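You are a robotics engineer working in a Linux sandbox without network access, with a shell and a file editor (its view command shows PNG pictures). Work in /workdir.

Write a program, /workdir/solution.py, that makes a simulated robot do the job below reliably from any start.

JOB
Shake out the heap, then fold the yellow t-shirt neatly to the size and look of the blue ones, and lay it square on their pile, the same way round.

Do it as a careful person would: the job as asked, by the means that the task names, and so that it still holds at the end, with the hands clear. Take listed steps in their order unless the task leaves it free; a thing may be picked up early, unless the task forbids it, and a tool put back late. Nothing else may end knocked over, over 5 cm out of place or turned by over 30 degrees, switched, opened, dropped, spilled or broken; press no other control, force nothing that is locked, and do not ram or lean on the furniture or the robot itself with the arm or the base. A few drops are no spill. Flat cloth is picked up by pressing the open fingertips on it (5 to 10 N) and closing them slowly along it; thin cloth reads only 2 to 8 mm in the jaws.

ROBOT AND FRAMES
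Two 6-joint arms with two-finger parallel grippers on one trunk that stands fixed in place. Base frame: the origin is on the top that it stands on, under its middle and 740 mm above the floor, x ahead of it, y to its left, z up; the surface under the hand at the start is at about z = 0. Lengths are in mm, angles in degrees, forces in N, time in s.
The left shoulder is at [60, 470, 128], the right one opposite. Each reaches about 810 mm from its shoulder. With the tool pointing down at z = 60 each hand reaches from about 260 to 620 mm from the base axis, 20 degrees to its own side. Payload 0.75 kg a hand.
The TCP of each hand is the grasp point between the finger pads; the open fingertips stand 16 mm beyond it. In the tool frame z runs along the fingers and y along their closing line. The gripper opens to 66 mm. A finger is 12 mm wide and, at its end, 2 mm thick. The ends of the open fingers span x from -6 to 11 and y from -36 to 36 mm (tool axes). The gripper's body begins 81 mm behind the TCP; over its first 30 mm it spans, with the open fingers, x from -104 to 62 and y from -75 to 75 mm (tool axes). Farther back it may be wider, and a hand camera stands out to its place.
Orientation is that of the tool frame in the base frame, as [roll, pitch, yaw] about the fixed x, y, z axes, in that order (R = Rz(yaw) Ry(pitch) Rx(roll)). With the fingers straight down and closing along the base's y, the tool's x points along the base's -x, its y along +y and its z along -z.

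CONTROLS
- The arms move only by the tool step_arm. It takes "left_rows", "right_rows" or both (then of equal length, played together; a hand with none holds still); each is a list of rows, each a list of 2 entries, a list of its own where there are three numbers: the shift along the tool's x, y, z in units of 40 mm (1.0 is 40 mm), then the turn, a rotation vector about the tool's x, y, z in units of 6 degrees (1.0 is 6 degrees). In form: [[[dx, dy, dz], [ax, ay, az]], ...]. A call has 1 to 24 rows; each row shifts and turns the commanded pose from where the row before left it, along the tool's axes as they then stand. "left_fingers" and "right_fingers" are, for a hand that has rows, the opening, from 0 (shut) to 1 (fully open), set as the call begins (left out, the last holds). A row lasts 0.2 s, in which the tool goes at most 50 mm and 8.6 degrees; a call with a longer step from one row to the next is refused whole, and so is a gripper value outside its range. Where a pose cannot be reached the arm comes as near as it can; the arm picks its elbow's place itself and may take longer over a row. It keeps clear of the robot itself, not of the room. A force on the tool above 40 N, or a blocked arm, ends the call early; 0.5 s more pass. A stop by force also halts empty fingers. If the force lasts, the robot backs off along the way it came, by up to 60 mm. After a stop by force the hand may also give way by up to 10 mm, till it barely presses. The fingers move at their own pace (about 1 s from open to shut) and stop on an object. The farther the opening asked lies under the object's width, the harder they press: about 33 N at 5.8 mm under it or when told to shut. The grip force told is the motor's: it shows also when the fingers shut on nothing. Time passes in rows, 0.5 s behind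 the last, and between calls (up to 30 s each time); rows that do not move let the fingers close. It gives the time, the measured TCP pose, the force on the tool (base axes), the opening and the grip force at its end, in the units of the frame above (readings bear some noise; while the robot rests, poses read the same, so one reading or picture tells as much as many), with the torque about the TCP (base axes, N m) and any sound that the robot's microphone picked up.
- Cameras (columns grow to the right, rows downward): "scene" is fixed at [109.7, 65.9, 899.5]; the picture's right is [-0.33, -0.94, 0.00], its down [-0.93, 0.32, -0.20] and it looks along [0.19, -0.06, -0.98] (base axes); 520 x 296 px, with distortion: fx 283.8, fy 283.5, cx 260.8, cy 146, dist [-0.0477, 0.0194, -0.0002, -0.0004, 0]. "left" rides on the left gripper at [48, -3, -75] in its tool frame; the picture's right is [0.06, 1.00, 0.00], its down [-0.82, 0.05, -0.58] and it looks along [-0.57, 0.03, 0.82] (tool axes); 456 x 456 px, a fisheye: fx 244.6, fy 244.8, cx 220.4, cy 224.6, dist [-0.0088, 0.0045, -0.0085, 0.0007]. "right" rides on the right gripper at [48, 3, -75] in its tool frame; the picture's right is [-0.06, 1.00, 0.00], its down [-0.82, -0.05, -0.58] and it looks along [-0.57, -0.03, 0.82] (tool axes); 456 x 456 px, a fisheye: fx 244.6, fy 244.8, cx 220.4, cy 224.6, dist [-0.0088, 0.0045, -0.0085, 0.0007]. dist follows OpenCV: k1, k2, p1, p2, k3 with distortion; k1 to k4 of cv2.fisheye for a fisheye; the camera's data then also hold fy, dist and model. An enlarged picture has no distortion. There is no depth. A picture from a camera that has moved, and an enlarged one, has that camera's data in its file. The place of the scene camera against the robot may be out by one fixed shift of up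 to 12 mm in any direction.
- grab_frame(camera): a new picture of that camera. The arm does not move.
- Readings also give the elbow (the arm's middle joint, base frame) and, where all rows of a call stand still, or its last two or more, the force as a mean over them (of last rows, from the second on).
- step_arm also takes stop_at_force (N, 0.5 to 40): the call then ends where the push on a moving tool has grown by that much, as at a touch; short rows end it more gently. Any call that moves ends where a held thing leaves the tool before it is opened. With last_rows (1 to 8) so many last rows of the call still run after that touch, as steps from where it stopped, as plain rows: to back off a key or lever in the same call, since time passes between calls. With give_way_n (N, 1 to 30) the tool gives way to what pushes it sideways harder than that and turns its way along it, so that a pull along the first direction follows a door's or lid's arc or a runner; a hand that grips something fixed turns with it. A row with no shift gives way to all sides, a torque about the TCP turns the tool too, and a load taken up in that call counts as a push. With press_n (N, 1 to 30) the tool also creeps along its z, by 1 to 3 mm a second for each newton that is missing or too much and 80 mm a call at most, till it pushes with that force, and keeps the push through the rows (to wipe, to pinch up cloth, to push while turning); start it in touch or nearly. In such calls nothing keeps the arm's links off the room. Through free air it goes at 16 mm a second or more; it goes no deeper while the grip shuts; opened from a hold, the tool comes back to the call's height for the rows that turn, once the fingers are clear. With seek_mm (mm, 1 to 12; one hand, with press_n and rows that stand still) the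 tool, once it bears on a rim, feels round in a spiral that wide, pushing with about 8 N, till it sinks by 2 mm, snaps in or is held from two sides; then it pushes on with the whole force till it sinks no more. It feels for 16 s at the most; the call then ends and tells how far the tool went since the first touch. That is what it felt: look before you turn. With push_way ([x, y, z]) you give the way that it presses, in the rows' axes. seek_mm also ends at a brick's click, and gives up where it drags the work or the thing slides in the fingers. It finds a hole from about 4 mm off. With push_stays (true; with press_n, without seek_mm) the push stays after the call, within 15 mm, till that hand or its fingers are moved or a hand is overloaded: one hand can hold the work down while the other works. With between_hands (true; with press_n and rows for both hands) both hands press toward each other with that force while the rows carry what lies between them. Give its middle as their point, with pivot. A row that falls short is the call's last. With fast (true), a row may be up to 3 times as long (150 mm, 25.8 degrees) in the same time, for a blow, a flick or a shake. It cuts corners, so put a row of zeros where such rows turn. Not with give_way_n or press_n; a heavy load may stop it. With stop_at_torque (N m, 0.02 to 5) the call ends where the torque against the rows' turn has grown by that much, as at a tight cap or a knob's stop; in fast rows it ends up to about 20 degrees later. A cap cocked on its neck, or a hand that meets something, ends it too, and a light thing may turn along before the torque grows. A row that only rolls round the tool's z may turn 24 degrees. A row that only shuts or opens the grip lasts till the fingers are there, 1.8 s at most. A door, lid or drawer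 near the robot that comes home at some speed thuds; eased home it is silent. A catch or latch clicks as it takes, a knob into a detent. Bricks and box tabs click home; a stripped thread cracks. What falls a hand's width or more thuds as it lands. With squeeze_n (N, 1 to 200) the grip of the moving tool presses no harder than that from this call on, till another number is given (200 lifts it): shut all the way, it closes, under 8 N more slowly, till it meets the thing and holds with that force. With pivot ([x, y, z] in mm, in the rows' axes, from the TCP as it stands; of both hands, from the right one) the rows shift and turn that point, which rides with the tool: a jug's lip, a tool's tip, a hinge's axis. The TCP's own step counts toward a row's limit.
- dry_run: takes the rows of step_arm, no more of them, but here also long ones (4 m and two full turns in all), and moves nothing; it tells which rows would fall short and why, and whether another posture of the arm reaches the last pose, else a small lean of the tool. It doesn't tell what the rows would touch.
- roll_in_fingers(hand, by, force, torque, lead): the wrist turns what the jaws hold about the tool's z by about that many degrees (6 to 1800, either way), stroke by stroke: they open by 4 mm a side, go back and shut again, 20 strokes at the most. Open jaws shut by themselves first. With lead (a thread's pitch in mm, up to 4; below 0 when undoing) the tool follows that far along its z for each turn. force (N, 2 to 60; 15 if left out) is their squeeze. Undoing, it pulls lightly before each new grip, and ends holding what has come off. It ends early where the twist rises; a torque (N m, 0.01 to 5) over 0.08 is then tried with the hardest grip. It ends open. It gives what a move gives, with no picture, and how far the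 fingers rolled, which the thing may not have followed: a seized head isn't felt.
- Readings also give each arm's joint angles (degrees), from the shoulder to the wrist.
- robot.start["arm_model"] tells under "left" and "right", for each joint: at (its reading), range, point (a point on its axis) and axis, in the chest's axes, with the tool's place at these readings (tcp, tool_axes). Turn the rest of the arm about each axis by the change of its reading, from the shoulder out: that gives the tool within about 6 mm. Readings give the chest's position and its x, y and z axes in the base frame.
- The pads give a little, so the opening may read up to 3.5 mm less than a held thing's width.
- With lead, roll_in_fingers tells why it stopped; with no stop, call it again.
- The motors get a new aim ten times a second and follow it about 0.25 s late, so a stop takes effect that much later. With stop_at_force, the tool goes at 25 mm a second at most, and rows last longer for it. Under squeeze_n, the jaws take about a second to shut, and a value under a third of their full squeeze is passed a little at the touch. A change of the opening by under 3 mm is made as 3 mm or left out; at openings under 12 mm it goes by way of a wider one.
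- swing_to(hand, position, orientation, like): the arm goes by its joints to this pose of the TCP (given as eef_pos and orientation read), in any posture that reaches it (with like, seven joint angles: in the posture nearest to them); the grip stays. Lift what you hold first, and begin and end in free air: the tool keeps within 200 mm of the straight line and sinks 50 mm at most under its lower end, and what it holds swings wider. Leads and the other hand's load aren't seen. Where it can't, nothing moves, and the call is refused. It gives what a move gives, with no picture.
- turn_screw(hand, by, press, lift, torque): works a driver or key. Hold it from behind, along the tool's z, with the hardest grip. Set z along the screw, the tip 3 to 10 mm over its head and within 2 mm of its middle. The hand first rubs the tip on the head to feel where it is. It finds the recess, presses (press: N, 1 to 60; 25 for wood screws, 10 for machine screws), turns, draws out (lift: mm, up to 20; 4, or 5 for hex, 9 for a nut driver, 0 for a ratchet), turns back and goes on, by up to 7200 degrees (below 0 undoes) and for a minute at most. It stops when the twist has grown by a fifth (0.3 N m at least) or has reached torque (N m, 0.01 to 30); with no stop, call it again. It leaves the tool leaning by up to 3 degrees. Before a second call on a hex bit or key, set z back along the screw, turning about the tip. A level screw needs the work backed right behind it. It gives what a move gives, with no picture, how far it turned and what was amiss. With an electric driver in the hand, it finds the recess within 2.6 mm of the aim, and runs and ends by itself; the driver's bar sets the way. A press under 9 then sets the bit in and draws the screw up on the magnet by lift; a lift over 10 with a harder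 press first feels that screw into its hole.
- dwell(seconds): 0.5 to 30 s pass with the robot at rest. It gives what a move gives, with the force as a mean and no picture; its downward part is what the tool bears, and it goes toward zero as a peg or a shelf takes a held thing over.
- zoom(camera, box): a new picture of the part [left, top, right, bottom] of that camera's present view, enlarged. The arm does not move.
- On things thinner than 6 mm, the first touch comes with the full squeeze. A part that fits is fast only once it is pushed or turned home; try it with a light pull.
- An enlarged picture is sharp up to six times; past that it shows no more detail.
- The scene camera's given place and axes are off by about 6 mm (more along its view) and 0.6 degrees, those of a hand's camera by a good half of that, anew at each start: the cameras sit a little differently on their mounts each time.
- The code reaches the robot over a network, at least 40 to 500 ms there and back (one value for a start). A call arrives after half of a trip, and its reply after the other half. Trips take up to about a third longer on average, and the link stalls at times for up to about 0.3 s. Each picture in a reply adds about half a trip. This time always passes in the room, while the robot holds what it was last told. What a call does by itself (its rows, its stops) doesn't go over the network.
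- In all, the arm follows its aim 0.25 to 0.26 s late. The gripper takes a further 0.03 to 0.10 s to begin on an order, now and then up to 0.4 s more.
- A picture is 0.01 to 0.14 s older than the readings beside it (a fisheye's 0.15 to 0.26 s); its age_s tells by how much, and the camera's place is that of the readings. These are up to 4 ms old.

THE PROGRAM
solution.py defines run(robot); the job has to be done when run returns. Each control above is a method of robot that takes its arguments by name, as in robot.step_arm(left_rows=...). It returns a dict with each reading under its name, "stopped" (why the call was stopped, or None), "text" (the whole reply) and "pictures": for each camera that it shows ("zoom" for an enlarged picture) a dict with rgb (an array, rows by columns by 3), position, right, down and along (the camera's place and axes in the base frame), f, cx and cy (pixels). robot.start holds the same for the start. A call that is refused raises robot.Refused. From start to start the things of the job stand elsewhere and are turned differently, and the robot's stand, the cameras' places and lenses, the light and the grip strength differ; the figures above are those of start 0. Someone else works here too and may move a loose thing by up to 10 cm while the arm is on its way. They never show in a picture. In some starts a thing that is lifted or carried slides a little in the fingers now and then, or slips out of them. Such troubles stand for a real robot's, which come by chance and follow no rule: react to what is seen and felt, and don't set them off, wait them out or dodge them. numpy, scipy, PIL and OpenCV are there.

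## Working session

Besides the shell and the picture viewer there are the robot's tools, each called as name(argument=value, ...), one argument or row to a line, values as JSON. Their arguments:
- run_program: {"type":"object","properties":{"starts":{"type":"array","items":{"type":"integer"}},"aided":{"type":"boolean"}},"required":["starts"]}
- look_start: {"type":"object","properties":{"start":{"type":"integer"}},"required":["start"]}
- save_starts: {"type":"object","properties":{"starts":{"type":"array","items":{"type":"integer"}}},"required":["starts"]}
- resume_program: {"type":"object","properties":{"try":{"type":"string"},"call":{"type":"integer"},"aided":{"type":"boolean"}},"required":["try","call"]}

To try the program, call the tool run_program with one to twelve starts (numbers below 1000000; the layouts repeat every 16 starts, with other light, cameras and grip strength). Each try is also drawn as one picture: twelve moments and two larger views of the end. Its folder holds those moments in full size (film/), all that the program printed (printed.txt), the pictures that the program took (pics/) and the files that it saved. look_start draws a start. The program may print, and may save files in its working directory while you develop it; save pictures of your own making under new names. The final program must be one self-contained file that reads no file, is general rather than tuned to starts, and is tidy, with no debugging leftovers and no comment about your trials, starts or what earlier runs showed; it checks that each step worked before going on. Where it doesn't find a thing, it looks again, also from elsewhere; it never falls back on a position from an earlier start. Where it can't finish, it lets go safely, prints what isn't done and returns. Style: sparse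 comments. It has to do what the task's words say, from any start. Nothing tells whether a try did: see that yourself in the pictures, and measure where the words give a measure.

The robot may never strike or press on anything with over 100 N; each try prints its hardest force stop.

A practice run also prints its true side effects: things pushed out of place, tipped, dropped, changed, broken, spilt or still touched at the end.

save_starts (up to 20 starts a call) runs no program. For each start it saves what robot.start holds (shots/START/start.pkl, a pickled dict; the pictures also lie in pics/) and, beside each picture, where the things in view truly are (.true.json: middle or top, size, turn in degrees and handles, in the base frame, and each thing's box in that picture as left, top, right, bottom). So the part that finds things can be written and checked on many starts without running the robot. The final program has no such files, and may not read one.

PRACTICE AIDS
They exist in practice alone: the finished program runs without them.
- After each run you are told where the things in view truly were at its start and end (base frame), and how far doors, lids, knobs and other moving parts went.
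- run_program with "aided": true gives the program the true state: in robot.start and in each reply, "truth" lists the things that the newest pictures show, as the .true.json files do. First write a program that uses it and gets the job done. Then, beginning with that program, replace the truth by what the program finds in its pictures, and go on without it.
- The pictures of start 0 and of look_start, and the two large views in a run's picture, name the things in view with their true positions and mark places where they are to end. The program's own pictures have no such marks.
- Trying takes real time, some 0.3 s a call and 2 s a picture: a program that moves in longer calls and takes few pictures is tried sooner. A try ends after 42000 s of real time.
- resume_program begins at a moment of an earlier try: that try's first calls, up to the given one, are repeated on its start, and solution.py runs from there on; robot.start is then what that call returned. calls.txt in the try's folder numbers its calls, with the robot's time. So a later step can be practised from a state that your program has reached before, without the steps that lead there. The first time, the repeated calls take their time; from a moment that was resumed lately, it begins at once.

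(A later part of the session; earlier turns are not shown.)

```bash
cd /workdir && cat src/e_open.py
```

```text
# ---------------------------------------------------------------- opening the shirt out

# Points of the shirt's outline, each with the way that the outline faces there.
SHOULDER_SEAM = ((138, 49), (0.5, -0.87))
MID_SLEEVE = ((190, 80), (0.55, -0.83))
CUFF_TIP = (SLEEVE_TIP, (1.0, 0.0))
HEM_TIP = (HEM_CORNER, (0.71, 0.71))
# The lines by which the shirt is held: along its side, and along a side's fold.
SIDE_LINE = np.array([(130, 64), (145, 425)], float)
FOLD_LINE = np.array([(89, 45), (73, 423)], float)


class Opener(Handler):
    """Shakes the heap out and lays the shirt face down, collar to the left, its near side folded in."""

    def open_out(self):
        rough_lays = 0
        for _ in range(10):
            lie = self.lie()
            flat = lie.fit > 0.935 and self.far_side_is_flat(lie)
            face_up = self.shows_print(lie)
            log("lie", lie.values.round(), round(lie.fit, 3), flat, face_up, self.robot.blues(), view=self.scene, marks=lie.parts()); self.robot.tell()
            if flat and not face_up and np.all(np.abs(lie.beyond_fold(FOLD_LINE * (-lie.far, 1))) < (17, 22)):
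                return lie
            if self.arms.clock() > TIME_LIMIT:
                break
            side = lie.fit > 0.78 and (flat or rough_lays < 2) and self.free_pair(lie, SHOULDER_SEAM, 1)
            diagonal = lie.fit > 0.9 and not rough_lays and self.free_pair(lie, CUFF_TIP, -1)
            try:
                if flat and face_up:
                    self.lay_by_fold(lie)
                elif side:
                    self.lay_by(side, SIDE_LINE, 262, shake=lie.fit < 0.935)
                elif diagonal:
                    self.pinch_pair(diagonal)
                    self.spread_slanted(min(distance(*diagonal.values()), 445))
                else:
                    self.shake_out(lie)
                rough_lays = rough_lays + 1 if side and not flat else 0
            except Setback as trouble:
                print("Looking again:", trouble); log("SETBACK", trouble)
                self.let_go()
        raise Setback("the shirt does not lie open")

    def lie(self):
        self.look()
        lie = fit_lie(self.scene, self.cloth)
        if lie.fit > 0.85:
            self.complete(lie.parts())
        return lie

    def shows_print(self, lie):
        near = np.linalg.norm(self.scene.places - lie.place(PRINT), axis=-1) < 65
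        return np.count_nonzero(self.scene.red() & self.cloth & near) * CELL ** 2 > 60

    @staticmethod
    def far_side_is_flat(lie):
        points = np.array([(-40, 10), (-40, 437), SLEEVE_TIP, HEM_CORNER]) * (lie.far, 1)
        return lie.down[1] < -0.9 and lie.beyond_fold(points).max() < 8

    def find(self, lie, feature, sign):
        """Where to pinch a feature on one side of the shirt, or None where it does not lie free."""
        point, outward = np.multiply(feature, (sign, 1))
        place = lie.place(point)
        outward = unit(lie.place(point + outward) - place)
        steps = self.scene.places[self.cloth] - place
        steps = steps[np.linalg.norm(steps, axis=1) < 70]
        if not len(steps) or not lie.is_clear(point):
            return None
        step = steps[(steps @ outward - (steps @ along(heading(outward) + 90)) ** 2 / 70).argmax()]
        if np.linalg.norm(step) > 58:
            return None
        place, base = self.inside(place + step), SHOULDER["left"][:2]
        return place + unit(place - base) * np.clip(207 - distance(place, base), 0, 40)

    def free_pair(self, lie, feature, hem_side):
        """The feature for the left hand and the hem's corner on its side (1) or the other (-1) for the right, or None."""
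        for sign in sorted((1, -1), key=lambda s: -lie.place(SIDE_LINE * (s, 1))[:, 0].sum()):
            places = {"left": self.find(lie, feature, sign), "right": self.find(lie, HEM_TIP, sign * hem_side)}
            if all(place is not None and self.can_pinch(h, place) for h, place in places.items()):
                arm_lines = [np.linspace(SHOULDER[h][:2], places[h], 20) for h in HANDS]
                if np.linalg.norm(arm_lines[0][:, None] - arm_lines[1], axis=-1).min() > 200:
                    return places
        return None

    def protrusion(self):
        """The tip of what sticks out farthest from the bulk of the cloth, within the left hand's reach."""
        bulk = ndimage.distance_transform_edt(self.cloth) * CELL
        out = ndimage.distance_transform_edt(bulk < min(45, 0.8 * bulk.max()))
        out *= ndimage.binary_erosion(self.scene.seen, iterations=12)
        for tip in self.scene.places[self.cloth][np.argsort(-out[self.cloth])][::10]:
            if self.can_pinch("left", tip):
                return self.inside(tip)
        raise Setback("the shirt lies out of reach")

    def shake_out(self, lie):
        """Hang the shirt from a sleeve, then from there and its farthest corner, and lay it down."""
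        sleeves = [self.find(lie, MID_SLEEVE, sign) for sign in (1, -1)] if lie.fit > 0.78 else []
        sleeves = [place for place in sleeves if place is not None and self.can_pinch("left", place)]
        self.trail(max(sleeves, key=lambda place: place[0]) if sleeves else self.protrusion())
        span = self.persist(self.take_far_end, ["right"])
        if span:
            self.spread_slanted(span)
        else:
            self.let_go()

    def trail(self, place, floor=0.0, height=0.0):
        """Hang the shirt from one place, shake it and draw it out straight; the left hand keeps hold."""
        arms = self.arms
        centre = self.scene.places[self.cloth].mean(0)
        self.pinch({"left": ridge("left", place, heading(place - centre))}, floor=floor, height=height, travel=140)
        arms.move({"left": [(*place, floor + 130), (230, -60, 420), (190, -115, 540)]}, {"left": -78.0})
        arms.shake(["left"], (130, 40, -25))
        arms.move({"left": [(260, 70, 380), (330, 260, 170), (390, 390, 70), (425, 470, 35)]}, {"left": -20.0})
        self.check_hold(["left"])

    def take_far_end(self):
        """Pinch the trailed shirt's free end; gives the span between the hands, or 0 where it is still bunched."""
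        points, held = self.look(), self.arms.tip("left")[:2]
        end = self.inside(points[np.linalg.norm(points - held, axis=1).argmax()])
        log("rope", end.round(), round(distance(held, end)), view=self.scene, marks=[end]); self.robot.tell()
        if distance(held, end) < 370 or not self.can_pinch("right", end):
            return 0
        self.pinch({"right": ridge("right", end, heading(held - end))})
        return min(distance(held, end), 505)

    def lay_by_fold(self, lie):
        """Turn the shirt face down by its far fold line, so that the side beyond it falls onto the back."""
        top, hem = lie.place(FOLD_LINE * (lie.far, 1))
        places = {"left": self.edge_along(top + 25 * lie.down, -lie.down) + 17 * lie.down,
                  "right": self.edge_along(hem - 25 * lie.down, lie.down) - 15 * lie.down}
        if self.pile.gap(places["right"]) < 45:
            return self.shake_out(lie)
        self.lay_by(places, FOLD_LINE, 246, shake=False, least=2.6)

    def lay_by(self, places, line, middle, shake, least=1.4):
        """Hold the shirt by a line from shoulder to hem and lay it out with its middle at that distance ahead."""
        top, hem = places["left"], places["right"]
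        self.pinch_pair(places, least)
        span = np.clip(distance(top, hem) - distance(*line), 0, 12) + line[1, 1] - line[0, 1] - 4
        end = np.clip(self.pile.place(PILE_OUTLINE)[:, 1].max() + 74, -165, -90)
        ends = {"left": np.array([middle - line[0, 0], end + span]), "right": np.array([middle - line[1, 0], end])}
        turn = wrap(heading(ends["right"] - ends["left"]) - heading(hem - top))
        self.spread(ends, {h: self.arms.yaw[h] + turn for h in HANDS}, shake)

    def pinch_pair(self, places, least=1.4):
        way = heading(places["right"] - places["left"])
        log("lay", *[p.round() for p in places.values()], round(distance(*places.values())), view=self.scene, marks=places.values())
        self.pinch({h: ridge(h, place, way, least) for h, place in places.items()})

    def spread_slanted(self, span):
        """Shake and lay down the shirt that is held by two opposite corners."""
        slant = np.clip((span - 400) * 1.4, 0, 130)
        self.spread({"left": (110 + slant, np.sqrt(span ** 2 - slant ** 2) - 120), "right": (110, -120)},
                    {"left": -60.0, "right": 70.0}, shake=True)

    def spread(self, ends, yaws, shake):
        """Hang the shirt between the hands, beyond the table's edge, and draw it back over the edge to the ends."""
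        arms = self.arms
        rise, near = (ends["right"][0] - ends["left"][0]) / 2, (ends["right"][0] + ends["left"][0]) / 2

        def way(*stations):
            return {h: [(x + (ends[h][0] - near) * (1 - up), ends[h][1], z + sign * rise * up)
                        for x, z, up in stations] for h, sign in SIDES.items()}

        lift = way((440, 300, 0.7), (490, 430, 1))
        arms.move({h: [arms.tip(h) + (0, 0, 70)] + lift[h] for h in HANDS}, yaws)
        if shake:
            arms.shake(HANDS, (-120, 0, -20))
        self.check_hold(HANDS)
        arms.move(way((600, 380, 1), (610, 270, 1), (540, 170, 0.7), (near + 190, 75, 0.2), (near + 60, 25, 0),
                      (near, 11, 0)))
        self.release(dict.fromkeys(HANDS, (-22, 0)), 0.35)
        arms.park()
```

```bash
cd /workdir && cat src/f_fold.py src/h_job.py
```

```text
# ---------------------------------------------------------------- folding

# The strip's width at two depths. It tapers, so that its sides overlap at the hem and one grip takes both.
STRIP_WIDTHS = ((70, 179.0), (400, 141.0))
COLLAR_LINE = 194.0


class Folder(Opener):
    """Folds the face-down shirt into a packet."""

    def fold_far_side(self):
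        """Turn the far sleeve and side onto the back; gives the strip's outline and where its sides overlap."""
        arms, lie = self.arms, self.open_out()
        out, down = lie.across * lie.far, lie.down
        line = []
        for (depth, width), share in zip(STRIP_WIDTHS, (0.4, 1.0)):
            middle = lie.place((0, depth))
            lack = np.clip(width / 2 - distance(middle, self.edge_along(middle, -out)), -20, 20)
            line.append(middle + out * (width / 2 + share * lack))
        normal = along(heading(line[1] - line[0]) + 90)

        cuff, sleeve = 0.79 * down - 0.61 * out, 0.61 * down + 0.79 * out
        tip = self.inside(lie.place(SLEEVE_TIP * (lie.far, 1)), 0)
        grips = {"left": ridge("left", self.edge_along(tip - 22 * sleeve + 20 * cuff, -cuff) + 16 * cuff, heading(sleeve)),
                 "right": scoop("right", self.edge_along(lie.place((lie.far * 100, 416)), out), -out, heading(-out) - 90,
                                -8 * out)}
        self.pinch(grips)

        ways = {}
        for hand, inward, slack in (("left", cuff, 27), ("right", -out, 20)):
            start, held = arms.tip(hand)[:2], grips[hand].place + 18 * inward
            across = 2 * (held - line[0]) @ normal - slack
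            ways[hand] = [(*start + (held - normal * across - start) * k, 20 + 0.41 * across * z)
                          for k, z in ((0.1, 0.5), (0.35, 1), (0.62, 1), (0.87, 0.52), (1, 0))]
        arms.move(ways, {"left": arms.yaw["left"] - 104, "right": arms.yaw["right"]}, pace=36,
                  leans={"left": (0, 0), "right": 8 * out})
        self.release({"left": -25 * (0.79 * down + 0.61 * out), "right": -28 * out}, 0.35)
        arms.park()
        body = lie.parts()[0]
        return clip_polygon(body, (body - line[0]) @ normal), 0.7 * lack

    def fold_hem(self, outline, seam):
        """Draw the strip into the right hand's reach and turn its hem up to the collar."""
        arms = self.arms
        self.look()
        strip = Band(self.complete([outline]), np.array([0.0, -1.0]))
        log("strip", round(strip.length()), [round(strip.width(t)) for t in (70, 220, 400)], round(strip.bulge(), 1), round(seam), view=self.scene); self.robot.tell()
        if strip.length() < 415 or strip.bulge() > 14 or any(abs(strip.width(d) - w) > 19 for d, w in STRIP_WIDTHS):
            raise Setback("the sides are not folded neatly")

        down = strip.way
        aside = along(heading(down) + 90) * seam
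        edge = self.edge_along(strip.middle(390) + aside, down)
        if self.pile.gap(edge) < 40:
            raise Setback("the hem lies too near the pile")
        self.pinch({"right": scoop("right", edge, -down, heading(down) - 90, -14 * down, 0.8, 4.2)}, 0.8, height=3)
        start = arms.tip("right")[:2]
        top = np.array([max(start[0], 275), start[1] + 62 - max(strip.middle(16)[1] - COLLAR_LINE, 20)])
        arms.move({"right": [(*start + (top - start) * k, z) for k, z in ((0.2, 60), (0.5, 120), (1, 175))]}, pace=30)
        self.check_hold(["right"])

        points = self.look()
        chest = Band(points[points @ down < np.min(points @ down) + 220], down).middle(70)
        down = unit(top - aside - chest)
        target = self.edge_along(chest, -down) + 24 * down + aside
        log("dragged", target.round(), round(heading(down)), view=self.scene, marks=[target])
        arms.move({"right": [(*top + (target - top) * k, z)
                             for k, z in ((0.3, 170), (0.55, 145), (0.8, 93), (0.95, 48), (1, 22))]},
                  {"right": arms.yaw["right"] + wrap(heading(down) - heading(strip.way))}, leans=UPRIGHT, pace=30)
        self.release({"right": -30 * down}, 0.4)
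        arms.park()

    def packet(self):
        packet = Band(self.look(), np.array([0.0, -1.0]))
        log("half", round(packet.length()), [round(packet.width(t)) for t in (70, packet.length() - 40)], round(packet.bulge(), 1), round(heading(packet.way)), view=self.scene); self.robot.tell()
        if abs(packet.length() - 224) > 20 or not 150 < packet.width(packet.length() - 40) < 200:
            raise Setback("the hem is not folded up neatly")
        return packet


# ---------------------------------------------------------------- the job

ROUNDS = 10
ROUND_TIME = 250.0
# The bounds of a shirt that lies square on the pile, as the scene camera sees them.
NEAT_BOUNDS = np.array([(-114, -94), (117, 100)])


def flaws(points, printed, pile):
    """How the shirt on the pile departs from a neat one, each as a share of what is allowed."""
    shirt, local = Band(points, pile.ahead), pile.locate(points)
    low, high = local.min(0), local.max(0)
    errors = np.array([low, high]) - NEAT_BOUNDS
    offsets = np.arange(-50, 51, 2) + (low[1] + high[1]) / 2
    back = np.array([[local[np.abs(local[:, 1] - offset - side) < 4, 0].min(initial=0) for offset in offsets]
                     for side in (-50, -16, 16, 50)])
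    neckline = back[1] + back[2] - back[0] - back[3]
    return {"its edges are off the pile's": np.abs(errors).max() / 21,
            "its size is off": np.abs(errors[1] - errors[0]).max() / 22,
            "it is not square": (1 - len(points) * CELL ** 2 / np.prod(high - low)) / 0.22,
            "it lies askew": abs(wrap(heading(shirt.way) - pile.angle)) / 7,
            "something sticks out": shirt.bulge() / 11,
            "its collar is off the middle": abs(offsets[neckline.argmax()] - offsets.mean()) / 19,
            "its front does not show": distance(printed.mean(0), pile.place((12, 0))) / 28 if len(printed) > 40 else 9}


class Job(Stacker):
    def inspect(self, pile):
        """The worst flaw of the shirt on the pile, or None where it lies neatly."""
        view = self.pile_view(PACKET_TOP)
        points = view.places[view.yellow()]
        if len(points) * CELL ** 2 < 15000:
            raise Setback("it has not landed on the pile")
        self.cover = cv2.convexHull(pile.locate(points).astype("f4"))[:, 0]
        found = flaws(points, view.places[view.red() & view.yellow()], pile)
        log("laid", np.round(list(found.values()), 2), self.robot.blues(), view=view, marks=[pile.place(PILE_OUTLINE)]); self.robot.tell()
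        return max(found, key=found.get) if max(found.values()) > 0.8 + self.arms.clock() / 3000 else None

    def clear_pile(self):
        """Draw the shirt away where it lies on the pile or in the way of pushing it."""
        self.cover = None
        for _ in range(3):
            points = self.look(PACKET_TOP)[::7]
            gaps = np.array([self.pile.gap(point) for point in points])
            if gaps.min() > (90 if room_fault(self.pile) > 1 else -20):
                return
            if gaps.min() < -50:
                self.trail(min(points[gaps < -40], key=lambda p: distance(p, SHOULDER["left"])), PILE_HEIGHT, 20)
            else:
                self.look()
                self.trail(self.protrusion())
            self.let_go()

    def attempt(self):
        if self.pile:
            self.clear_pile()
        self.shift_pile(room_fault)
        outline, seam = self.persist(self.fold_far_side)
        self.persist(lambda: self.fold_hem(outline, seam))
        return self.inspect(self.persist(self.stack))

    def do(self):
        """Gives what is left undone, or None."""
        for _ in range(ROUNDS):
            try:
                self.arms.park()
                flaw = self.attempt()
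                undone = flaw and f"the shirt lies on the pile, but {flaw}"
            except Setback as trouble:
                undone = f"the shirt is not folded and stacked: {trouble}"
                self.let_go()
            if not undone or self.arms.clock() > TIME_LIMIT - ROUND_TIME:
                break
            print("Starting over, as", undone); log("SETBACK", undone[26:])
        try:
            self.return_pile()
        except Setback as trouble:
            print("Not done: the pile is not back in its place:", trouble)
            self.let_go()
        return undone


def run(robot):
    undone = Job(robot).do()
    if undone:
        print("Not done:", undone)
```

```bash
cd /workdir && cat src/c_view.py src/d_shirt.py src/d_tpile.py
```

```text
# ---------------------------------------------------------------- pictures

CELL = 2.0
WORK_AREA = (-20, 580, -320, 500)


def around(place, half):
    return place[0] - half, place[0] + half, place[1] - half, place[1] + half


def project(picture, points):
    """Pixels of base-frame points, and whether each lies in the picture."""
    d = np.asarray(points, float) - np.asarray(picture["position"])
    x, y, z = (d @ np.asarray(picture[axis]) for axis in ("right", "down", "along"))
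    k = picture.get("dist")
    if picture.get("model") == "fisheye":
        r = np.hypot(x, y) + 1e-9
        angle = np.arctan2(r, z)
        scale = angle * np.polyval([*k[::-1], 1], angle ** 2) / r
        u, v, seen = x * scale, y * scale, angle < 0.98
    else:
        u, v = x / np.maximum(z, 1), y / np.maximum(z, 1)
        r2 = u * u + v * v
        seen = r2 < 2.5
        if k is not None and len(k):
            scale = 1 + k[0] * r2 + k[1] * r2 ** 2 + k[4] * r2 ** 3
            u, v = (u * scale + 2 * k[2] * u * v + k[3] * (r2 + 2 * u * u),
                    v * scale + k[2] * (r2 + 2 * v * v) + 2 * k[3] * u * v)
    u, v = u * picture["f"] + picture["cx"], v * picture.get("fy", picture["f"]) + picture["cy"]
    rows, columns = picture["rgb"].shape[:2]
    return u, v, seen & (u > 1) & (v > 1) & (u < columns - 2) & (v < rows - 2)


def largest_part(mask):
    labels, count = ndimage.label(mask)
    if not count:
        return mask
    return ndimage.binary_fill_holes(labels == np.bincount(labels[mask]).argmax())


def paint(polygons, shape, origin, cell):
    image = np.zeros(shape, "u1")
    for polygon in polygons:
        cv2.fillPoly(image, [((polygon - origin) / cell * 16)[:, ::-1].round().astype("i4")], 1, shift=4)
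    return image > 0


def overlap(a, b):
    return np.count_nonzero(a & b) / max(np.count_nonzero(a | b), 1)


def climb(score, values, steps, rounds):
    """The best score near the given values, and the values that give it."""
    simplex = np.asarray(values, float) + np.vstack([np.zeros(len(steps)), np.diag(steps)])
    found = optimize.minimize(lambda v: -score(v), simplex[0], method="Nelder-Mead",
                              options={"initial_simplex": simplex, "maxfev": rounds})
    return -found.fun, found.x


class TopView:
    """A picture laid onto a level plane; cell (i, j) lies at origin + CELL * (i, j)."""

    def __init__(self, picture, area=WORK_AREA, height=4.0):
        self.origin = np.array([area[0], area[2]], float)
        self.camera, self.height = np.asarray(picture["position"], float), height
        x, y = np.meshgrid(np.arange(area[0], area[1], CELL), np.arange(area[2], area[3], CELL), indexing="ij")
        self.places = np.stack([x, y], axis=-1)
        self.points = np.dstack([x, y, np.full_like(x, height)])
        u, v, self.seen = project(picture, self.points)
        self.rgb = cv2.remap(picture["rgb"], u.astype("f4"), v.astype("f4"), cv2.INTER_LINEAR)
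        self.rgb[~self.seen] = 0

    def colour(self, hues, saturation):
        hue, sat, value = cv2.split(cv2.cvtColor(cv2.GaussianBlur(self.rgb, (3, 3), 0), cv2.COLOR_RGB2HSV))
        return (hue >= hues[0]) & (hue <= hues[1]) & (sat > saturation) & (value > 35) & self.seen

    def yellow(self):
        return largest_part(self.colour((13, 32), 112) | self.red())

    def red(self):
        return self.colour((0, 8), 110) | self.colour((172, 180), 110)

    def blue(self):
        return largest_part(self.colour((98, 118), 75))

    def shown_at(self, places, height):
        """Where places at another height show in this view."""
        return self.camera[:2] + (places - self.camera[:2]) * (self.camera[2] - self.height) / (self.camera[2] - height)

    def at(self, image, places, outside=0.0):
        cells = (np.asarray(places, float) - self.origin) / CELL
        return ndimage.map_coordinates(image.astype("f4"), np.moveaxis(cells, -1, 0), order=1, cval=outside)


def view_past_fingers(picture, tcp, turn, area, height):
    """The top view from a hand's camera, without what the fingers hide."""
    view = TopView(picture, area, height)
    camera = turn.inv().apply(np.asarray(picture["position"]) - tcp)
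    rays = (view.points - tcp) @ turn.as_matrix() - camera
    x, y, _ = np.moveaxis(camera + rays * (TCP_TO_TIP - camera[2]) / np.maximum(rays[..., 2:], 1), -1, 0)
    view.seen &= x > 15 - 0.3 * np.maximum(np.abs(y) - 30, 0)
    return view


# ---------------------------------------------------------------- the shirt's shape

# Half of the flat shirt's outline as (across, down from the collar's tips).
HALF = np.array([(0, 16), (30, 11), (52, 0), (74, 18), (132, 45), (190, 80), (242, 120), (201, 188), (160, 180),
                 (157, 437)], float)
OUTLINE = np.vstack([HALF[1:], HALF[::-1] * (-1, 1)])
SLEEVE_TIP, HEM_CORNER, PRINT = HALF[6], HALF[9], np.array([0.0, 110.0])


def clip_polygon(polygon, heights):
    """The part of a polygon whose corners' heights are below zero."""
    after, next_heights = np.roll(polygon, -1, axis=0), np.roll(heights, -1)
    cuts = polygon + (after - polygon) * (heights / (heights - next_heights + 1e-9))[:, None]
    keep = np.stack([heights <= 0, heights * next_heights < 0], axis=1)
    return np.stack([polygon, cuts], axis=1)[keep]


class Lie:
    """How the shirt lies: the place and heading of its middle, and one straight fold or none."""

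    MIDDLE = np.array([0.0, 220.0])

    def __init__(self, x, y, angle, fold_angle, fold_distance):
        self.values = np.array([x, y, angle, fold_angle, fold_distance])
        self.middle = self.values[:2]
        self.across, self.down = along(angle - 90), along(angle)
        self.normal = along(fold_angle)
        self.far = 1 if self.across[0] > 0 else -1
        self.fit = 0.0

    def beyond_fold(self, points):
        return (np.asarray(points, float) - self.MIDDLE) @ self.normal - self.values[4]

    def place(self, points):
        """Where points of the flat shirt lie on the table."""
        points = np.asarray(points, float)
        folded = points - self.MIDDLE - 2 * np.maximum(self.beyond_fold(points), 0)[..., None] * self.normal
        return self.middle + folded @ np.array([self.across, self.down])

    def locate(self, places):
        """Where places on the table lie on the shirt's unfolded part."""
        return (np.asarray(places, float) - self.middle) @ np.array([self.across, self.down]).T + self.MIDDLE

    def is_clear(self, point):
        """Whether no distant part of the shirt lies over or under this point."""
        beyond = self.beyond_fold(point)
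        twin = point - 2 * beyond * self.normal
        return abs(beyond) < 40 or cv2.pointPolygonTest(OUTLINE.astype("f4"), twin.tolist(), True) < -8

    def parts(self):
        heights = self.beyond_fold(OUTLINE)
        return [self.place(p) for p in (clip_polygon(OUTLINE, heights), clip_polygon(OUTLINE, -heights)) if len(p) > 2]

    def samples(self, spacing):
        """A grid of the places that the shirt covers."""
        origin = self.middle - 420
        return origin + spacing * np.argwhere(paint(self.parts(), (840 // spacing,) * 2, origin, spacing))


def fit_lie(view, cloth):
    """The lie that covers the cloth best; its fit is the shared area over the joint one, or 0 if too little shows."""
    centre = view.places[cloth].mean(0)

    def refine(values, step, rounds):
        real, seen = cloth[::step, ::step], view.seen[::step, ::step]
        return climb(lambda v: overlap(paint(Lie(*v).parts(), real.shape, view.origin, CELL * step) & seen, real),
                     values, np.array([14, 14, 5, 6, 12]) * step / 3, rounds)

    folds = [(a, d) for a in range(0, 360, 12) for d in (0, 25, 50, 80, 110, 140)] + [(0, 400)]
    angles = np.arange(0, 360, 8)
    turns = np.array([(along(a - 90), along(a)) for a in angles])
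    known = ndimage.uniform_filter(np.where(view.seen, cloth, 0.5), 5)
    guesses = []
    for fold in folds:
        points = Lie(0, 0, 90, *fold).samples(15)
        middle = points.mean(0)
        shared = view.at(known, centre + (points - middle) @ turns).sum(1) * 15 ** 2
        best = shared.argmax()
        joint = len(points) * 15 ** 2 + cloth.sum() * CELL ** 2 - shared[best]
        guesses.append((shared[best] / joint, [*centre - middle @ turns[best], angles[best], *fold]))

    ranked = sorted(guesses, key=lambda g: -g[0])[:14]
    ranked = sorted((refine(v, 3, 110) for _, v in ranked), key=lambda g: -g[0])[:3]
    fit, values = max((refine(v, 1, 160) for _, v in ranked), key=lambda g: g[0])
    lie = Lie(*values)
    lie.fit = fit if view.at(view.seen, lie.samples(15)).mean() > 0.72 else 0.0
    return lie


class Band:
    """The partly folded shirt, measured from its outline; its way leads from the collar to the other end."""

    def __init__(self, points, way):
        self.points, self.way = points, way
        for _ in range(2):
            self.way = unit(self.middle(self.length() - 45) - self.middle(70))

    def length(self):
        return np.ptp(self.points @ self.way)

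    def sides(self, depth, span=20):
        """Both side edges at a depth from the collar's tips."""
        down, across = self.points @ self.way, along(heading(self.way) + 90)
        near = np.abs(down - down.min() - depth) < span
        if not near.any():
            raise Setback("the shirt is not folded into a band")
        return self.way * (down.min() + depth) + np.outer(np.percentile(self.points[near] @ across, (1, 99)), across)

    def middle(self, depth):
        return self.sides(depth).mean(0)

    def width(self, depth):
        return distance(*self.sides(depth)) + 4

    def bulge(self):
        """How far anything sticks out beyond the straight run of either side."""
        depths = np.arange(55, self.length() - 25, 8)
        edges = np.array([self.sides(d, 5) for d in depths]) @ along(heading(self.way) + 90) * (-1, 1)
        rests = [edge - stats.theilslopes(edge, depths)[0] * depths for edge in edges.T]
        return max(rest.max() - np.median(rest) for rest in rests)


# ---------------------------------------------------------------- the pile's shape

PILE_LENGTH, PILE_WIDTH, PILE_HEIGHT = 229.0, 189.0, 42.0
PACKET_TOP = PILE_HEIGHT + 18
PILE_AREA = (60, 560, -640, 80)
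# Half of a folded blue shirt's outline as (ahead of its middle, to the side); the collar is at the back.
PILE_HALF = np.array([(-98, 0), (-102, 28), (-114, 48), (-100, 64), (-94, 82), (-70, 89), (95, 86), (108, 72),
                      (111, 0)], float)
PILE_OUTLINE = np.vstack([PILE_HALF, PILE_HALF[::-1] * (1, -1)])
# The ways in which the pile can be pushed, against its heading, and how far from its middle the fingers then touch it.
PUSH_REACH = {0: 120.0, 90: 98.0, 180: 115.0, 270: 99.0}
RUN_UP = 55.0


class Pile:
    """Where the pile lies; it heads from its collar to its fold."""

    def __init__(self, x, y, angle):
        self.middle, self.angle = np.array([x, y]), angle
        self.ahead, self.side = along(angle), along(angle + 90)
        self.fit = self.share_seen = 0.0

    def place(self, points):
        return self.middle + np.asarray(points, float) @ np.array([self.ahead, self.side])

    def locate(self, places):
        return (np.asarray(places, float) - self.middle) @ np.array([self.ahead, self.side]).T

    def gap(self, place):
        """How far a place lies outside the pile; below zero within it."""
        return -cv2.pointPolygonTest(PILE_OUTLINE.astype("f4"), self.locate(place).tolist(), True)

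    def silhouette(self, view, cover=None):
        """What the pile hides in a view; the cover is the outline of a shirt on top of it."""
        layers = [view.shown_at(self.place(PILE_OUTLINE), height) for height in (6, 21, PILE_HEIGHT - 8)]
        if cover is not None:
            layers.append(view.shown_at(self.place(cover), PACKET_TOP))
        return paint(layers, view.seen.shape, view.origin, CELL)

    def pushed(self, way, length, turn):
        return Pile(*self.middle + length * along(self.angle + way + turn / 2), self.angle + turn)


def fit_pile(view, angles, cover=None):
    """The pile whose silhouette matches the view best; its fit is 0 where too little of it shows."""
    mask = view.blue() if cover is None else view.blue() | view.yellow()
    if mask.sum() * CELL ** 2 < 6000:
        return Pile(0, 0, 0)
    x, y = view.places[mask].mean(0)

    def score(values):
        return overlap(Pile(*values).silhouette(view, cover) & view.seen, mask)

    rough = [climb(score, (x, y, angle), (20, 20, 12), 60) for angle in angles]
    fit, values = climb(score, max(rough, key=lambda r: r[0] + 0.03 * along(r[1][2])[0])[1], (4, 4, 3), 120)
    pile = Pile(*values[:2], wrap(values[2]))
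    pile.fit, pile.share_seen = fit, view.seen[pile.silhouette(view, cover)].mean()
    return pile
```

```bash
cd /workdir && cat src/e_hands.py
```

```text
# ---------------------------------------------------------------- handling cloth

OPENING = 0.6
PRESS, LIGHT_PRESS = 6.0, 3.0
HOVER = 34.0
MAST_CLEARANCE = 165.0


def grip_yaw(hand, place, wanted):
    """The yaw nearest to the wanted one at which both fingertips lie level and the hand clears the mast."""
    out = float(bearing(hand, place))
    if not np.linalg.norm(reaching_leans(hand, [*place, 8.0])) < 4:
        return out
    if np.linalg.norm(place) < MAST_CLEARANCE:
        wanted = heading(place) + wrap(wanted - heading(place), 180)
        return out + np.clip(wrap(wanted - out), -150, 150)
    return out + wrap(wanted - out, 180)


class Grip:
    """Where the open fingertips come down, how the hand stands and sweeps, and the least thickness that it must get."""

    def __init__(self, place, yaw, lean, sweep, least):
        self.place, self.yaw, self.lean, self.sweep, self.least = place, yaw, lean, sweep, least


def ridge(hand, place, way, least=1.4):
    """A grip that pinches up a ridge of cloth, along the way if the hand can turn so."""
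    return Grip(place, grip_yaw(hand, place, way), np.zeros(2), np.zeros(2), least)


def scoop(hand, edge, inward, yaw, lean, opening=OPENING, least=1.4):
    """A grip on all layers at an edge: the outer finger comes down beside them and sweeps in beneath."""
    half = 33 * opening
    place = edge + inward * (half - 14)
    outward = along(yaw) * np.sign(along(yaw) @ along(bearing(hand, place)))
    leans = lean + np.outer(np.arange(55), outward)
    lacking = np.linalg.norm(reaching_leans(hand, [(*place, 14)] * len(leans), leans) - leans, axis=1)
    return Grip(place, free_yaw(hand, place, yaw), leans[np.argmax(lacking < 0.5)], inward * half, least)


def register(seen_by_hand, scene, cloth, place):
    """The shift that, with a slight turn, lays the hand's view on the scene camera's, and how well they then agree."""
    span = 20
    weight = np.exp(-np.sum((seen_by_hand.places - place) ** 2, axis=-1) / (2 * 65.0 ** 2)) * seen_by_hand.seen
    patch = (np.where(seen_by_hand.yellow(), 1, -1) * weight).astype("f4")
    cells = np.moveaxis(np.indices(np.add(patch.shape, 2 * span)), 0, -1) - span
    shifts = CELL * cells[:2 * span + 1, :2 * span + 1]
    matches = []
    for turn in range(-9, 10):
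        axes = np.array([along(turn), along(turn + 90)])
        known = scene.at(np.where(cloth, 1, -1) * scene.seen, place + (seen_by_hand.origin + CELL * cells - place) @ axes)
        shared = cv2.matchTemplate(known, patch, cv2.TM_CCORR)
        possible = cv2.matchTemplate(np.abs(known), np.abs(patch), cv2.TM_CCORR)
        score = shared - 0.9 * possible - 0.06 * np.sum(shifts ** 2, axis=-1) - 0.5 * turn ** 2
        best = np.unravel_index(score.argmax(), score.shape)
        matches.append((score[best], shifts[best] @ axes, shared[best] / (possible[best] + 1)))
    return max(matches, key=lambda match: match[0])[1:]


def has_moved(before, after):
    """Whether a mask now covers much that lay well outside it."""
    return np.count_nonzero(after & (ndimage.distance_transform_edt(~before) * CELL > 10)) * CELL ** 2 > 1200


class Handler:
    """Looks at the shirt, pinches it and lets it go."""

    def __init__(self, robot):
        self.robot = robot
        self.arms = Arms(robot)
        self.scene = self.cloth = self.pile = None
        self.misses = 0
        self.whole = robot.grab_frame(camera="scene")["pictures"]["scene"]
        for hand in HANDS:
            self.arms.offset[hand][2] = 3.0

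    def scene_view(self, area=WORK_AREA, height=4.0):
        """The top view from an enlarged scene picture of the area."""
        u, v, _ = project(self.whole, [(x, y, height) for x in area[:2] for y in area[2:]])
        rows, columns = self.whole["rgb"].shape[:2]
        box = np.clip([u.min(), v.min(), u.max(), v.max()], 0, [columns, rows] * 2).astype(int).tolist()
        return TopView(self.robot.zoom(camera="scene", box=box)["pictures"]["zoom"], area, height)

    def hand_view(self, hand, area, height):
        picture = dict(self.robot.grab_frame(camera=hand)["pictures"][hand])
        picture["position"] = np.asarray(picture["position"]) - self.arms.offset[hand]
        tcp, turn = self.arms.pose(hand)
        return view_past_fingers(picture, tcp - self.arms.offset[hand], turn, area, height)

    def view_from_above(self, hand, place, yaw, area, height):
        self.arms.move({hand: [(*place, 350)]}, {hand: yaw}, leans=UPRIGHT, rest=2)
        view = self.hand_view(hand, area, height)
        self.arms.park([hand])
        return view

    def wide_view(self, hand, place, area, height):
        """The scene camera's top view, completed by what a hand sees from high above a place."""
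        extra = self.view_from_above(hand, place, 0.0, area, height)
        view = self.scene_view(area, height)
        view.rgb[~view.seen] = extra.rgb[~view.seen]
        view.seen |= extra.seen
        return view

    def look(self, height=4.0, area=WORK_AREA):
        """Find the yellow shirt; gives the places that it covers."""
        self.scene = self.scene_view(area, height)
        for place in ((250, 250), (420, 300)):
            if self.scene.yellow().sum() * CELL ** 2 < 9000 and self.arms.width("left") > 12:
                self.scene = self.wide_view("left", place, area, height)
        self.cloth = self.scene.yellow()
        if self.cloth.sum() * CELL ** 2 < 6000:
            raise Setback("the yellow shirt is not in sight")
        return self.scene.places[self.cloth]

    def complete(self, outlines):
        """Take the shirt to lie within these outlines wherever the scene camera cannot see."""
        self.cloth |= paint(outlines, self.cloth.shape, self.scene.origin, CELL) & ~self.scene.seen
        self.scene.seen[:] = True
        return self.scene.places[self.cloth]

    def inside(self, place, depth=17.0):
        """The place that lies so deep in the cloth from its outline nearest to the given place."""
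        points = self.scene.places[self.cloth]
        edge = points[np.linalg.norm(points - place, axis=1).argmin()]
        return edge + depth * unit(points[np.linalg.norm(points - edge, axis=1) < 45].mean(0) - edge)

    def edge_along(self, start, way):
        """Where a line from a place in the cloth first leaves it."""
        steps = np.arange(300.0)
        return start + way * steps[np.argmin(self.scene.at(self.cloth, start + np.outer(steps, way)) > 0.5)]

    def can_pinch(self, hand, place):
        return (205 < distance(place, SHOULDER[hand]) < 700 and np.linalg.norm(place) > 115 and 60 < place[0] < 490
                and self.pile.gap(place) > 42)

    def sight(self, hand, place, height):
        """Correct the hand's offset by what its camera sees around the place."""
        view = self.hand_view(hand, around(place, 130), height)
        shift, agreement = register(view, self.scene, self.cloth, place)
        log("sight", hand, place.round(), shift, round(agreement, 3), self.arms.offset[hand].round(1), view=view)
        if agreement < 0.9 or np.linalg.norm(shift) > 14:
            if has_moved(self.cloth, self.scene_view(height=self.scene.height).yellow()):
                raise Miss("the shirt has been moved")
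        if agreement > 0.85:
            self.arms.offset[hand][:2] -= shift

    def pinch(self, grips, opening=OPENING, floor=0.0, height=0.0, travel=100.0):
        """Take hold of cloth of some height on a firm floor, each hand with its grip."""
        arms, ways = self.arms, {}
        for hand, grip in grips.items():
            beyond = grip.place + 20 * along(grip.yaw)
            x, y, z = arms.tip(hand)
            ways[hand] = [(x, y, max(z, floor + travel - 30)), (*beyond, floor + travel),
                          (*beyond, floor + height + HOVER)]
        arms.move(ways, {h: grip.yaw for h, grip in grips.items()}, opening, rest=1,
                  leans={h: grip.lean for h, grip in grips.items()})
        for hand, grip in grips.items():
            self.sight(hand, grip.place, floor + height + 4)
        aims = {h: grip.place + arms.lag(h)[:2] for h, grip in grips.items()}
        arms.move({h: [(*aim, floor + height + 24), (*aim, floor + height / 2 + 9)] for h, aim in aims.items()}, pace=14)
        self.touch_down(grips)
        scoops = {h: grip.sweep for h, grip in grips.items() if grip.sweep.any()}
        ridges = {h: grip.sweep for h, grip in grips.items() if h not in scoops}
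        if not floor:
            for hand in ridges:
                arms.offset[hand][2] += np.clip(arms.tip(hand)[2], -8, 8) / 2
        if scoops:
            self.close(scoops, 0.0, LIGHT_PRESS)
        if ridges:
            self.close(ridges, 0.11, PRESS)
            arms.stay(ridges, 2, 0.0)
        for hand, grip in grips.items():
            if not self.holds(hand) or (arms.width(hand) < grip.least and self.misses < 2):
                raise Miss(f"the {hand} hand has not got all the cloth")

    def touch_down(self, hands):
        arms = self.arms
        for rows in (4, 3, 3, 4):
            before = {h: arms.tip(h)[2] for h in hands}
            arms.stay(hands, rows, press_n=PRESS)
            if all(arms.readings[h + "_force"][2] > PRESS + 2 or before[h] - arms.tip(h)[2] < 2 for h in hands):
                return

    def close(self, sweeps, opening, push):
        arms = self.arms
        try:
            arms.play({h: [(arms.command[h][0] + np.r_[sweep * part, 0], arms.command[h][1])
                           for part in (0.3, 0.6, 0.85, 1, 1)] for h, sweep in sweeps.items()}, opening, press_n=push)
        except Setback:
            arms.stay(sweeps, 4, 0.0)

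    def holds(self, hand):
        return 0.6 < self.arms.width(hand) < 14

    def check_hold(self, hands):
        for hand in hands:
            if not self.holds(hand):
                raise Setback(f"the {hand} hand has lost the cloth")

    def release(self, sweeps, opening):
        """Let go and brush the held edge flat."""
        self.check_hold(sweeps)
        self.arms.stay(sweeps, 2, opening)
        tips = {h: self.arms.tip(h, True) + (*sweep, 2) for h, sweep in sweeps.items()}
        self.arms.move({h: [tip, tip + (*np.multiply(sweeps[h], 0.3), 45)] for h, tip in tips.items()}, pace=30)

    def let_go(self, hands=HANDS):
        """Set down on the table whatever the hands hold, open them and draw them back."""
        arms = self.arms
        for _ in range(4):
            try:
                tips = {h: arms.tip(h) for h in hands if self.holds(h)}
                if any(tip[2] > 90 or tip[0] > 490 for tip in tips.values()):
                    arms.park([h for h in hands if h not in tips])
                    shift = (290, 60) - np.mean(list(tips.values()), axis=0)[:2]
                    arms.move({h: [(*tip[:2] + shift, z) for z in (max(tip[2], 200), 70)] for h, tip in tips.items()})
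                arms.stay(hands, 2, OPENING)
                return arms.park(hands)
            except Setback as trouble:
                print("While letting go:", trouble)

    def persist(self, step, hands=HANDS):
        """Carry out a step, anew where its grip misses."""
        try:
            for self.misses in range(4):
                try:
                    return step()
                except Miss as miss:
                    print("Gripping again:", miss); log("SETBACK", miss)
                    self.let_go(hands)
        finally:
            self.misses = 0
        raise Setback("the grip keeps missing")
```

```bash
cd /workdir && cat src/g_stack.py; cat dev/devlog.py dev/xc.py dev/x19.py dev/x20.py
```

```text
# ---------------------------------------------------------------- stacking

SPLAY, STRETCH = 27.0, 6.0
# The hands' way from where the packet hangs to where it lies, as (back, up) in shares of its length.
LAYING_ARC = ((1.04, 0.91), (0.91, 0.8), (0.65, 0.71), (0.3, 0.49), (0.07, 0.2), (0, 0.03))
COLLAR_END = np.array([-90.0, 0.0])
SHIRT_PARALLAX = np.array([-1.0, 3.0])


def splay(angle):
    """The leans that keep two hands apart while they hold one edge, side by side across that heading."""
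    return {h: along(angle - 90 * sign) * SPLAY for h, sign in SIDES.items()}


def base_distance(pile):
    return np.linalg.norm(pile.place(PILE_OUTLINE) - SHOULDER["right"][:2], axis=1).min()


def room_fault(pile):
    """How far the pile is from leaving room for the open shirt."""
    outline = pile.place(PILE_OUTLINE)
    excess = (outline[:, 1].max() + 190, 2 * (outline[:, 0].max() - 480), 2 * (118 - base_distance(pile)))
    return np.linalg.norm(np.maximum(excess, 0)) / 32


def reach_fault(pile, corners):
    """How far the pile is from where both hands reach over it, clear of the mast and of the packet's corners."""
    far, near = pile.place((90, 52)), pile.place((-122, 52))
    excess = (distance(far, SHOULDER["left"]) - 678, distance(near, SHOULDER["left"]) - 672,
              138 - (near + 98 * pile.side)[0], 1.3 * (PILE_WIDTH / 2 + 54 - pile.locate(corners)[:, 1].min()),
              pile.middle[0] - 335, 2 * (abs(pile.angle - 3) - 17))
    return np.linalg.norm(np.maximum(excess, 0)) / 24


def place_fault(pile, home):
    """How far the pile is from its own place; straying toward the right arm's base counts more."""
    nearer = min(base_distance(home) + 6, 160) - base_distance(pile)
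    return np.linalg.norm([*pile.middle - home.middle, 1.7 * wrap(pile.angle - home.angle), 1.5 * max(nearer, 0)]) / 26


def push_track(pile, way, length, turn):
    """The fingertips' places in a push along an arc, from its run-up on."""
    touch = np.radians(turn) / length * 86 ** 2 * along(way - 90) - PUSH_REACH[way] * along(way)
    return [pile.place(touch - RUN_UP * along(way))] + [pile.pushed(way, length * k, turn * k).place(touch)
                                                        for k in np.linspace(0, 1, 7)]


def best_push(pile, fault, cloth):
    """The way, length and turn of the push that leaves the least fault and keeps off the cloth and the arm's base."""
    costs = {}
    for way in PUSH_REACH:
        for bend in np.linspace(-0.3, 0.3, 21):
            track = np.array(push_track(pile, way, 120, 120 * bend))
            start, spans = track[0], np.linalg.norm(track - SHOULDER["right"][:2], axis=1)
            if not 165 < spans[0] < 660 or np.linalg.norm(start) < 130:
                continue
            fingers = start + np.outer((33, -33), along(pile.angle + way + 90))
            awkward = np.any(np.linalg.norm(cloth[:, None] - fingers, axis=-1) < 18) + max(195 - spans.min(), 0) / 60
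            for length in range(12, 330, 6):
                push = (way, length, length * bend)
                costs[push] = fault(pile.pushed(*push)) + length * (1 + abs(bend)) / 500 + awkward
    if not costs:
        raise Setback("the pile is out of reach")
    return min(costs, key=costs.get)


class Stacker(Folder):
    """Slides the pile to where both hands reach it, lays the packet on it and slides it back."""

    home = cover = None

    def find_pile(self):
        def fit(view):
            angles = self.pile.angle + np.r_[-45, 0, 45] if self.pile else range(0, 360, 45)
            self.scene, pile = view, fit_pile(view, angles, self.cover)
            log("pile", pile.middle.round(), round(pile.angle), round(pile.fit, 3), round(pile.share_seen, 2), self.robot.blues(), view=view, marks=[pile.place(PILE_OUTLINE)])
            return pile

        pile = fit(self.scene_view(PILE_AREA, 34.0))
        for place, least in (((360, -380), 0.8), ((380, -250), 0.7)):
            if pile.fit < least or pile.share_seen < 0.5:
                pile = fit(self.wide_view("right", place, PILE_AREA, 34.0))
        if pile.fit < 0.62:
            raise Setback("the pile of blue shirts is not in sight")
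        self.pile = pile
        return pile

    def pile_view(self, height):
        """One camera's top view of the whole pile: the scene camera's if it shows all of it, else the right hand's."""
        pile, area = self.pile, around(self.pile.middle, 220)
        if project(self.whole, [(*place, PACKET_TOP) for place in pile.place(1.2 * PILE_OUTLINE)])[2].all():
            return self.scene_view(area, height)
        return self.view_from_above("right", pile.place((0, 38)), pile.angle + 90, area, height)

    def push_pile(self, pile, way, length, turn):
        """Slide the pile along an arc with the right hand's open fingertips against its lowest shirt."""
        arms = self.arms
        start, *track = push_track(pile, way, length, turn)
        first, last = along(pile.angle + way), along(pile.angle + way + turn)
        yaw = free_yaw("right", track[3], heading(-first - last)) - turn / 2
        log("push", way, length, round(turn))
        arms.move({"right": [(*start, 140), (*start, 100)]}, {"right": yaw}, 1.0, leans={"right": first * 28})
        self.check_pile(pile)
        arms.move({"right": [(*start, 8)]}, pace=16, rest=1)
        arms.move({"right": [(*place, 6) for place in (track[0] - 20 * first, *track[1:])]}, {"right": yaw + turn},
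                  leans={"right": last * 28}, pace=17)
        arms.move({"right": [(*track[-1] - 18 * last, 10), (*track[-1] - 34 * last, 140)]})
        arms.park()

    def check_pile(self, pile):
        view = self.scene_view(PILE_AREA, 34.0)
        if has_moved(ndimage.binary_dilation(pile.silhouette(view), iterations=7), view.blue()):
            raise Miss("the pile has been moved")

    def shift_pile(self, fault):
        """Push the pile until its fault is small; gives its pose."""
        for pushes in range(6):
            pile = self.find_pile()
            if fault(pile) < 1 + 0.12 * pushes:
                return pile
            push = best_push(pile, fault, self.scene.places[self.scene.yellow()])
            self.home = self.home or pile
            try:
                self.push_pile(pile, *push)
            except Setback as trouble:
                print("Pushing again:", trouble); log("SETBACK", trouble)
                if not isinstance(trouble, Miss):
                    self.arms.berth = min(self.arms.berth + 7, 230)
                elif self.home is pile:
                    self.home = None
                self.let_go()
        raise Setback("the pile cannot be slid into place")

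    def return_pile(self):
        if self.home:
            self.shift_pile(lambda pile: place_fault(pile, self.home))

    def stack(self):
        """Turn the packet face up onto the pile; gives the pile as its own view showed it before."""
        packet = self.packet()
        corners = packet.sides(packet.length() - 20) + 20 * packet.way
        pile = self.shift_pile(lambda p: reach_fault(p, corners))
        view = self.pile_view(34.0)
        bare = fit_pile(view, [pile.angle])
        log("bare", bare.middle.round(), round(bare.angle), round(bare.fit, 3), view=view, marks=[bare.place(PILE_OUTLINE)])
        self.carry(self.packet(), pile)
        return bare if bare.fit > 0.62 else pile

    def carry(self, packet, pile):
        """Lift the packet by its fold, set its collar on the pile and lay it forward, anew where it lands askew."""
        arms, down, length = self.arms, packet.way, packet.length()
        half = self.pinch_fold(packet, pile) + STRETCH
        hang, end, aim = length - 22, length / 2 - 18, pile
        high = PILE_HEIGHT + hang + 26
        held = np.mean([arms.tip(h)[:2] for h in HANDS], axis=0)
        lift = [(*held - down * k, z, heading(-down)) for k, z in ((5, 60), (25, 0.7 * hang), (55, high))]

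        def station(back, z):
            return (*aim.place((end - hang * back, 0)), z, aim.angle)

        for allowed in (11, 14, np.inf):
            self.move_edge(half, lift, pace=36)
            self.move_edge(half, np.linspace(lift[-1], station(1.06, high), 6)[1:], pace=36, rest=3)
            self.check_pile(pile); self.robot.tell()
            self.move_edge(half, [station(back, PILE_HEIGHT + 8 + hang * up) for back, up in LAYING_ARC], pace=26)
            landed = self.find_landed(pile)
            if np.abs(pile.locate(landed.place(COLLAR_END)) - COLLAR_END).max() < allowed:
                break
            lift = [station(back, high - hang * below) for back, below in ((0.2, 0.65), (0.6, 0.2), (1.06, 0))]
            aim = Pile(*pile.place(landed.locate(aim.middle)), aim.angle + pile.angle - landed.angle)
        snap(self, HANDS, "end")
        self.release(dict.fromkeys(HANDS, 26 * pile.ahead), 0.45)
        arms.move({h: [arms.tip(h, True) + (-40, 90 * sign, 60)] for h, sign in SIDES.items()})
        arms.park()

    def pinch_fold(self, packet, pile):
        """Take the packet near both corners of its fold; gives half the span between the hands."""
        down, depth, angle = packet.way, packet.length() - 40, heading(-packet.way)
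        half = max(packet.width(depth) / 2 - 29, 50)
        edges = {h: self.edge_along(packet.middle(depth) + along(angle + 90) * sign * half, down)
                 for h, sign in SIDES.items()}
        if min(pile.gap(edge) for edge in edges.values()) < 34:
            raise Setback("the folded shirt lies too near the pile")
        grips = {h: scoop(h, edges[h], -down, angle - 90, splay(angle)[h] - 12 * down, 0.7, 4.0) for h in HANDS}
        self.pinch(grips, 0.7, height=8)
        return half

    def move_edge(self, half, stations, **options):
        """Carry the edge between the hands through stations: its middle's place and the heading across it."""
        ways = {h: [(*(x, y) + along(angle + 90) * sign * half, z) for x, y, z, angle in stations]
                for h, sign in SIDES.items()}
        last = stations[-1][3]
        self.arms.move(ways, dict.fromkeys(HANDS, last - 90), leans=splay(last), **options)
        self.check_hold(HANDS)

    def find_landed(self, pile):
        """Where the held shirt lies, judged by its collar half, which the hands do not hide."""
        view = self.scene_view(around(pile.middle, 220), PACKET_TOP)
        known = view.seen & (pile.locate(view.places)[..., 0] < 15)
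        cloth = view.yellow() & known

        def score(change):
            outline = Pile(*pile.place(change[:2]), pile.angle + change[2]).place(PILE_OUTLINE + SHIRT_PARALLAX)
            return overlap(paint([outline], known.shape, view.origin, CELL) & known, cloth)

        fit, change = climb(score, (0, 0, 0), (8, 8, 4), 150)
        log("held", round(fit, 3), change.round(), view=view, marks=[pile.place(PILE_OUTLINE)]); self.robot.tell()
        change = np.clip(change, (-25, -25, -8), (25, 25, 8))
        return Pile(*pile.place(change[:2]), pile.angle + change[2])
import os,time,pickle
_LOG=open('log.txt','a'); _N=[0]; _REC=[]
START=int(os.getcwd().split('start')[-1])
def log(*a,view=None,marks=()):
    if view is not None:
        _N[0]+=1; im=view.rgb[...,::-1].copy(); im[~view.seen]//=3; k=2 if im.shape[0]<200 else 1
        im=cv2.resize(im,None,fx=k,fy=k)
        for m in marks:
            q=((np.atleast_2d(m)[:,:2]-view.origin)/CELL*k)[:,::-1].round().astype(int)
            if len(q)==1: cv2.circle(im,tuple(q[0].tolist()),3,(255,0,0),-1)
            else: cv2.polylines(im,[q],True,(255,0,0),1)
        cv2.imwrite(f'v{_N[0]:02d}_{a[0]}.png',im[::-1,::-1]); a=(f'<v{_N[0]:02d}>',)+a
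    _LOG.write(' '.join(str(x) for x in a)+'\n'); _LOG.flush()
class Spy:
    def __init__(s,robot):
        s.robot=robot; s.start=robot.start; s.Refused=robot.Refused; s.n=0; s.truth=robot.start.get('truth'); s.t0=time.time(); s.last=dict(robot.start)
    def __getattr__(s,name):
        f=getattr(s.robot,name)
        def call(**k):
            t=time.time(); r=f(**k); s.n+=1
            if r.get('truth'): s.truth=r['truth']
            if name=='step_arm':
                s.last=r; hs=[h for h in HANDS if h+'_rows' in k]
                o=f"  [{s.n} t={r['time_s']} +{time.time()-t:.0f}] {len(k[hs[0]+'_rows'])}r {'P' if 'press_n' in k else ''}{'F' if k.get('fast') else ''}"
                for h in hs: o+=f" {h[0].upper()}{np.round(r[h+'_eef_pos']).astype(int)} F{np.round(r[h+'_force']).astype(int)} w{r[h+'_grip_width']} g{r.get(h+'_grip_force')}"
                log(o, r['stopped'] or '')
            elif r.get('pictures'):
                _REC.append(dict(n=s.n,name=name,k=k,pic=next(iter(r['pictures'].values())),truth=r.get('truth'),v=_N[0],read={a:b for a,b in s.last.items() if 'eef' in a or 'orient' in a}))
                pickle.dump(_REC,open('rec.pkl','wb'))
            return r
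        return call
    def blues(s): return [(np.round(t['centre']).tolist(),t['yaw']-90) for t in s.truth or [] if 'blue' in t['name']]
    def yellow(s):
        return next((t for t in s.truth or [] if 'yellow' in t['name']),None)
    def tell(s):
        t=s.yellow()
        if t: log('    truth',{k:np.array(t[k]).astype(int if k!='lies_open' else float).tolist() for k in ('own_corners','neck','lies_open','top_z','corners') if k in t})
def snap(H,hands,tag):
    for h in hands:
        p=H.robot.grab_frame(camera=h)['pictures'][h]; _N[0]+=1; cv2.imwrite(f'v{_N[0]:02d}_grip_{tag}.png',p['rgb'][100:400,70:370,::-1])
MOCK='mock' in os.getcwd()
def begin(robot,offsets):
    H=Job(Spy(robot))
    for h,o in zip(HANDS,offsets): H.arms.offset[h]=np.array(o,float)
    return H
TIME_LIMIT=900.0
def run(robot):
    undone=Job(Spy(robot)).do(); log("END",undone); print("END",undone)
TIME_LIMIT=1050.0
class Forced(Job):
    done=0
    def inspect(self,pile):
        flaw=Job.inspect(self,pile); self.done+=1
        return flaw or ("forced" if self.done==1 else None)
def run(robot):
    undone=Forced(Spy(robot)).do(); log("END",undone); print("END",undone)
```

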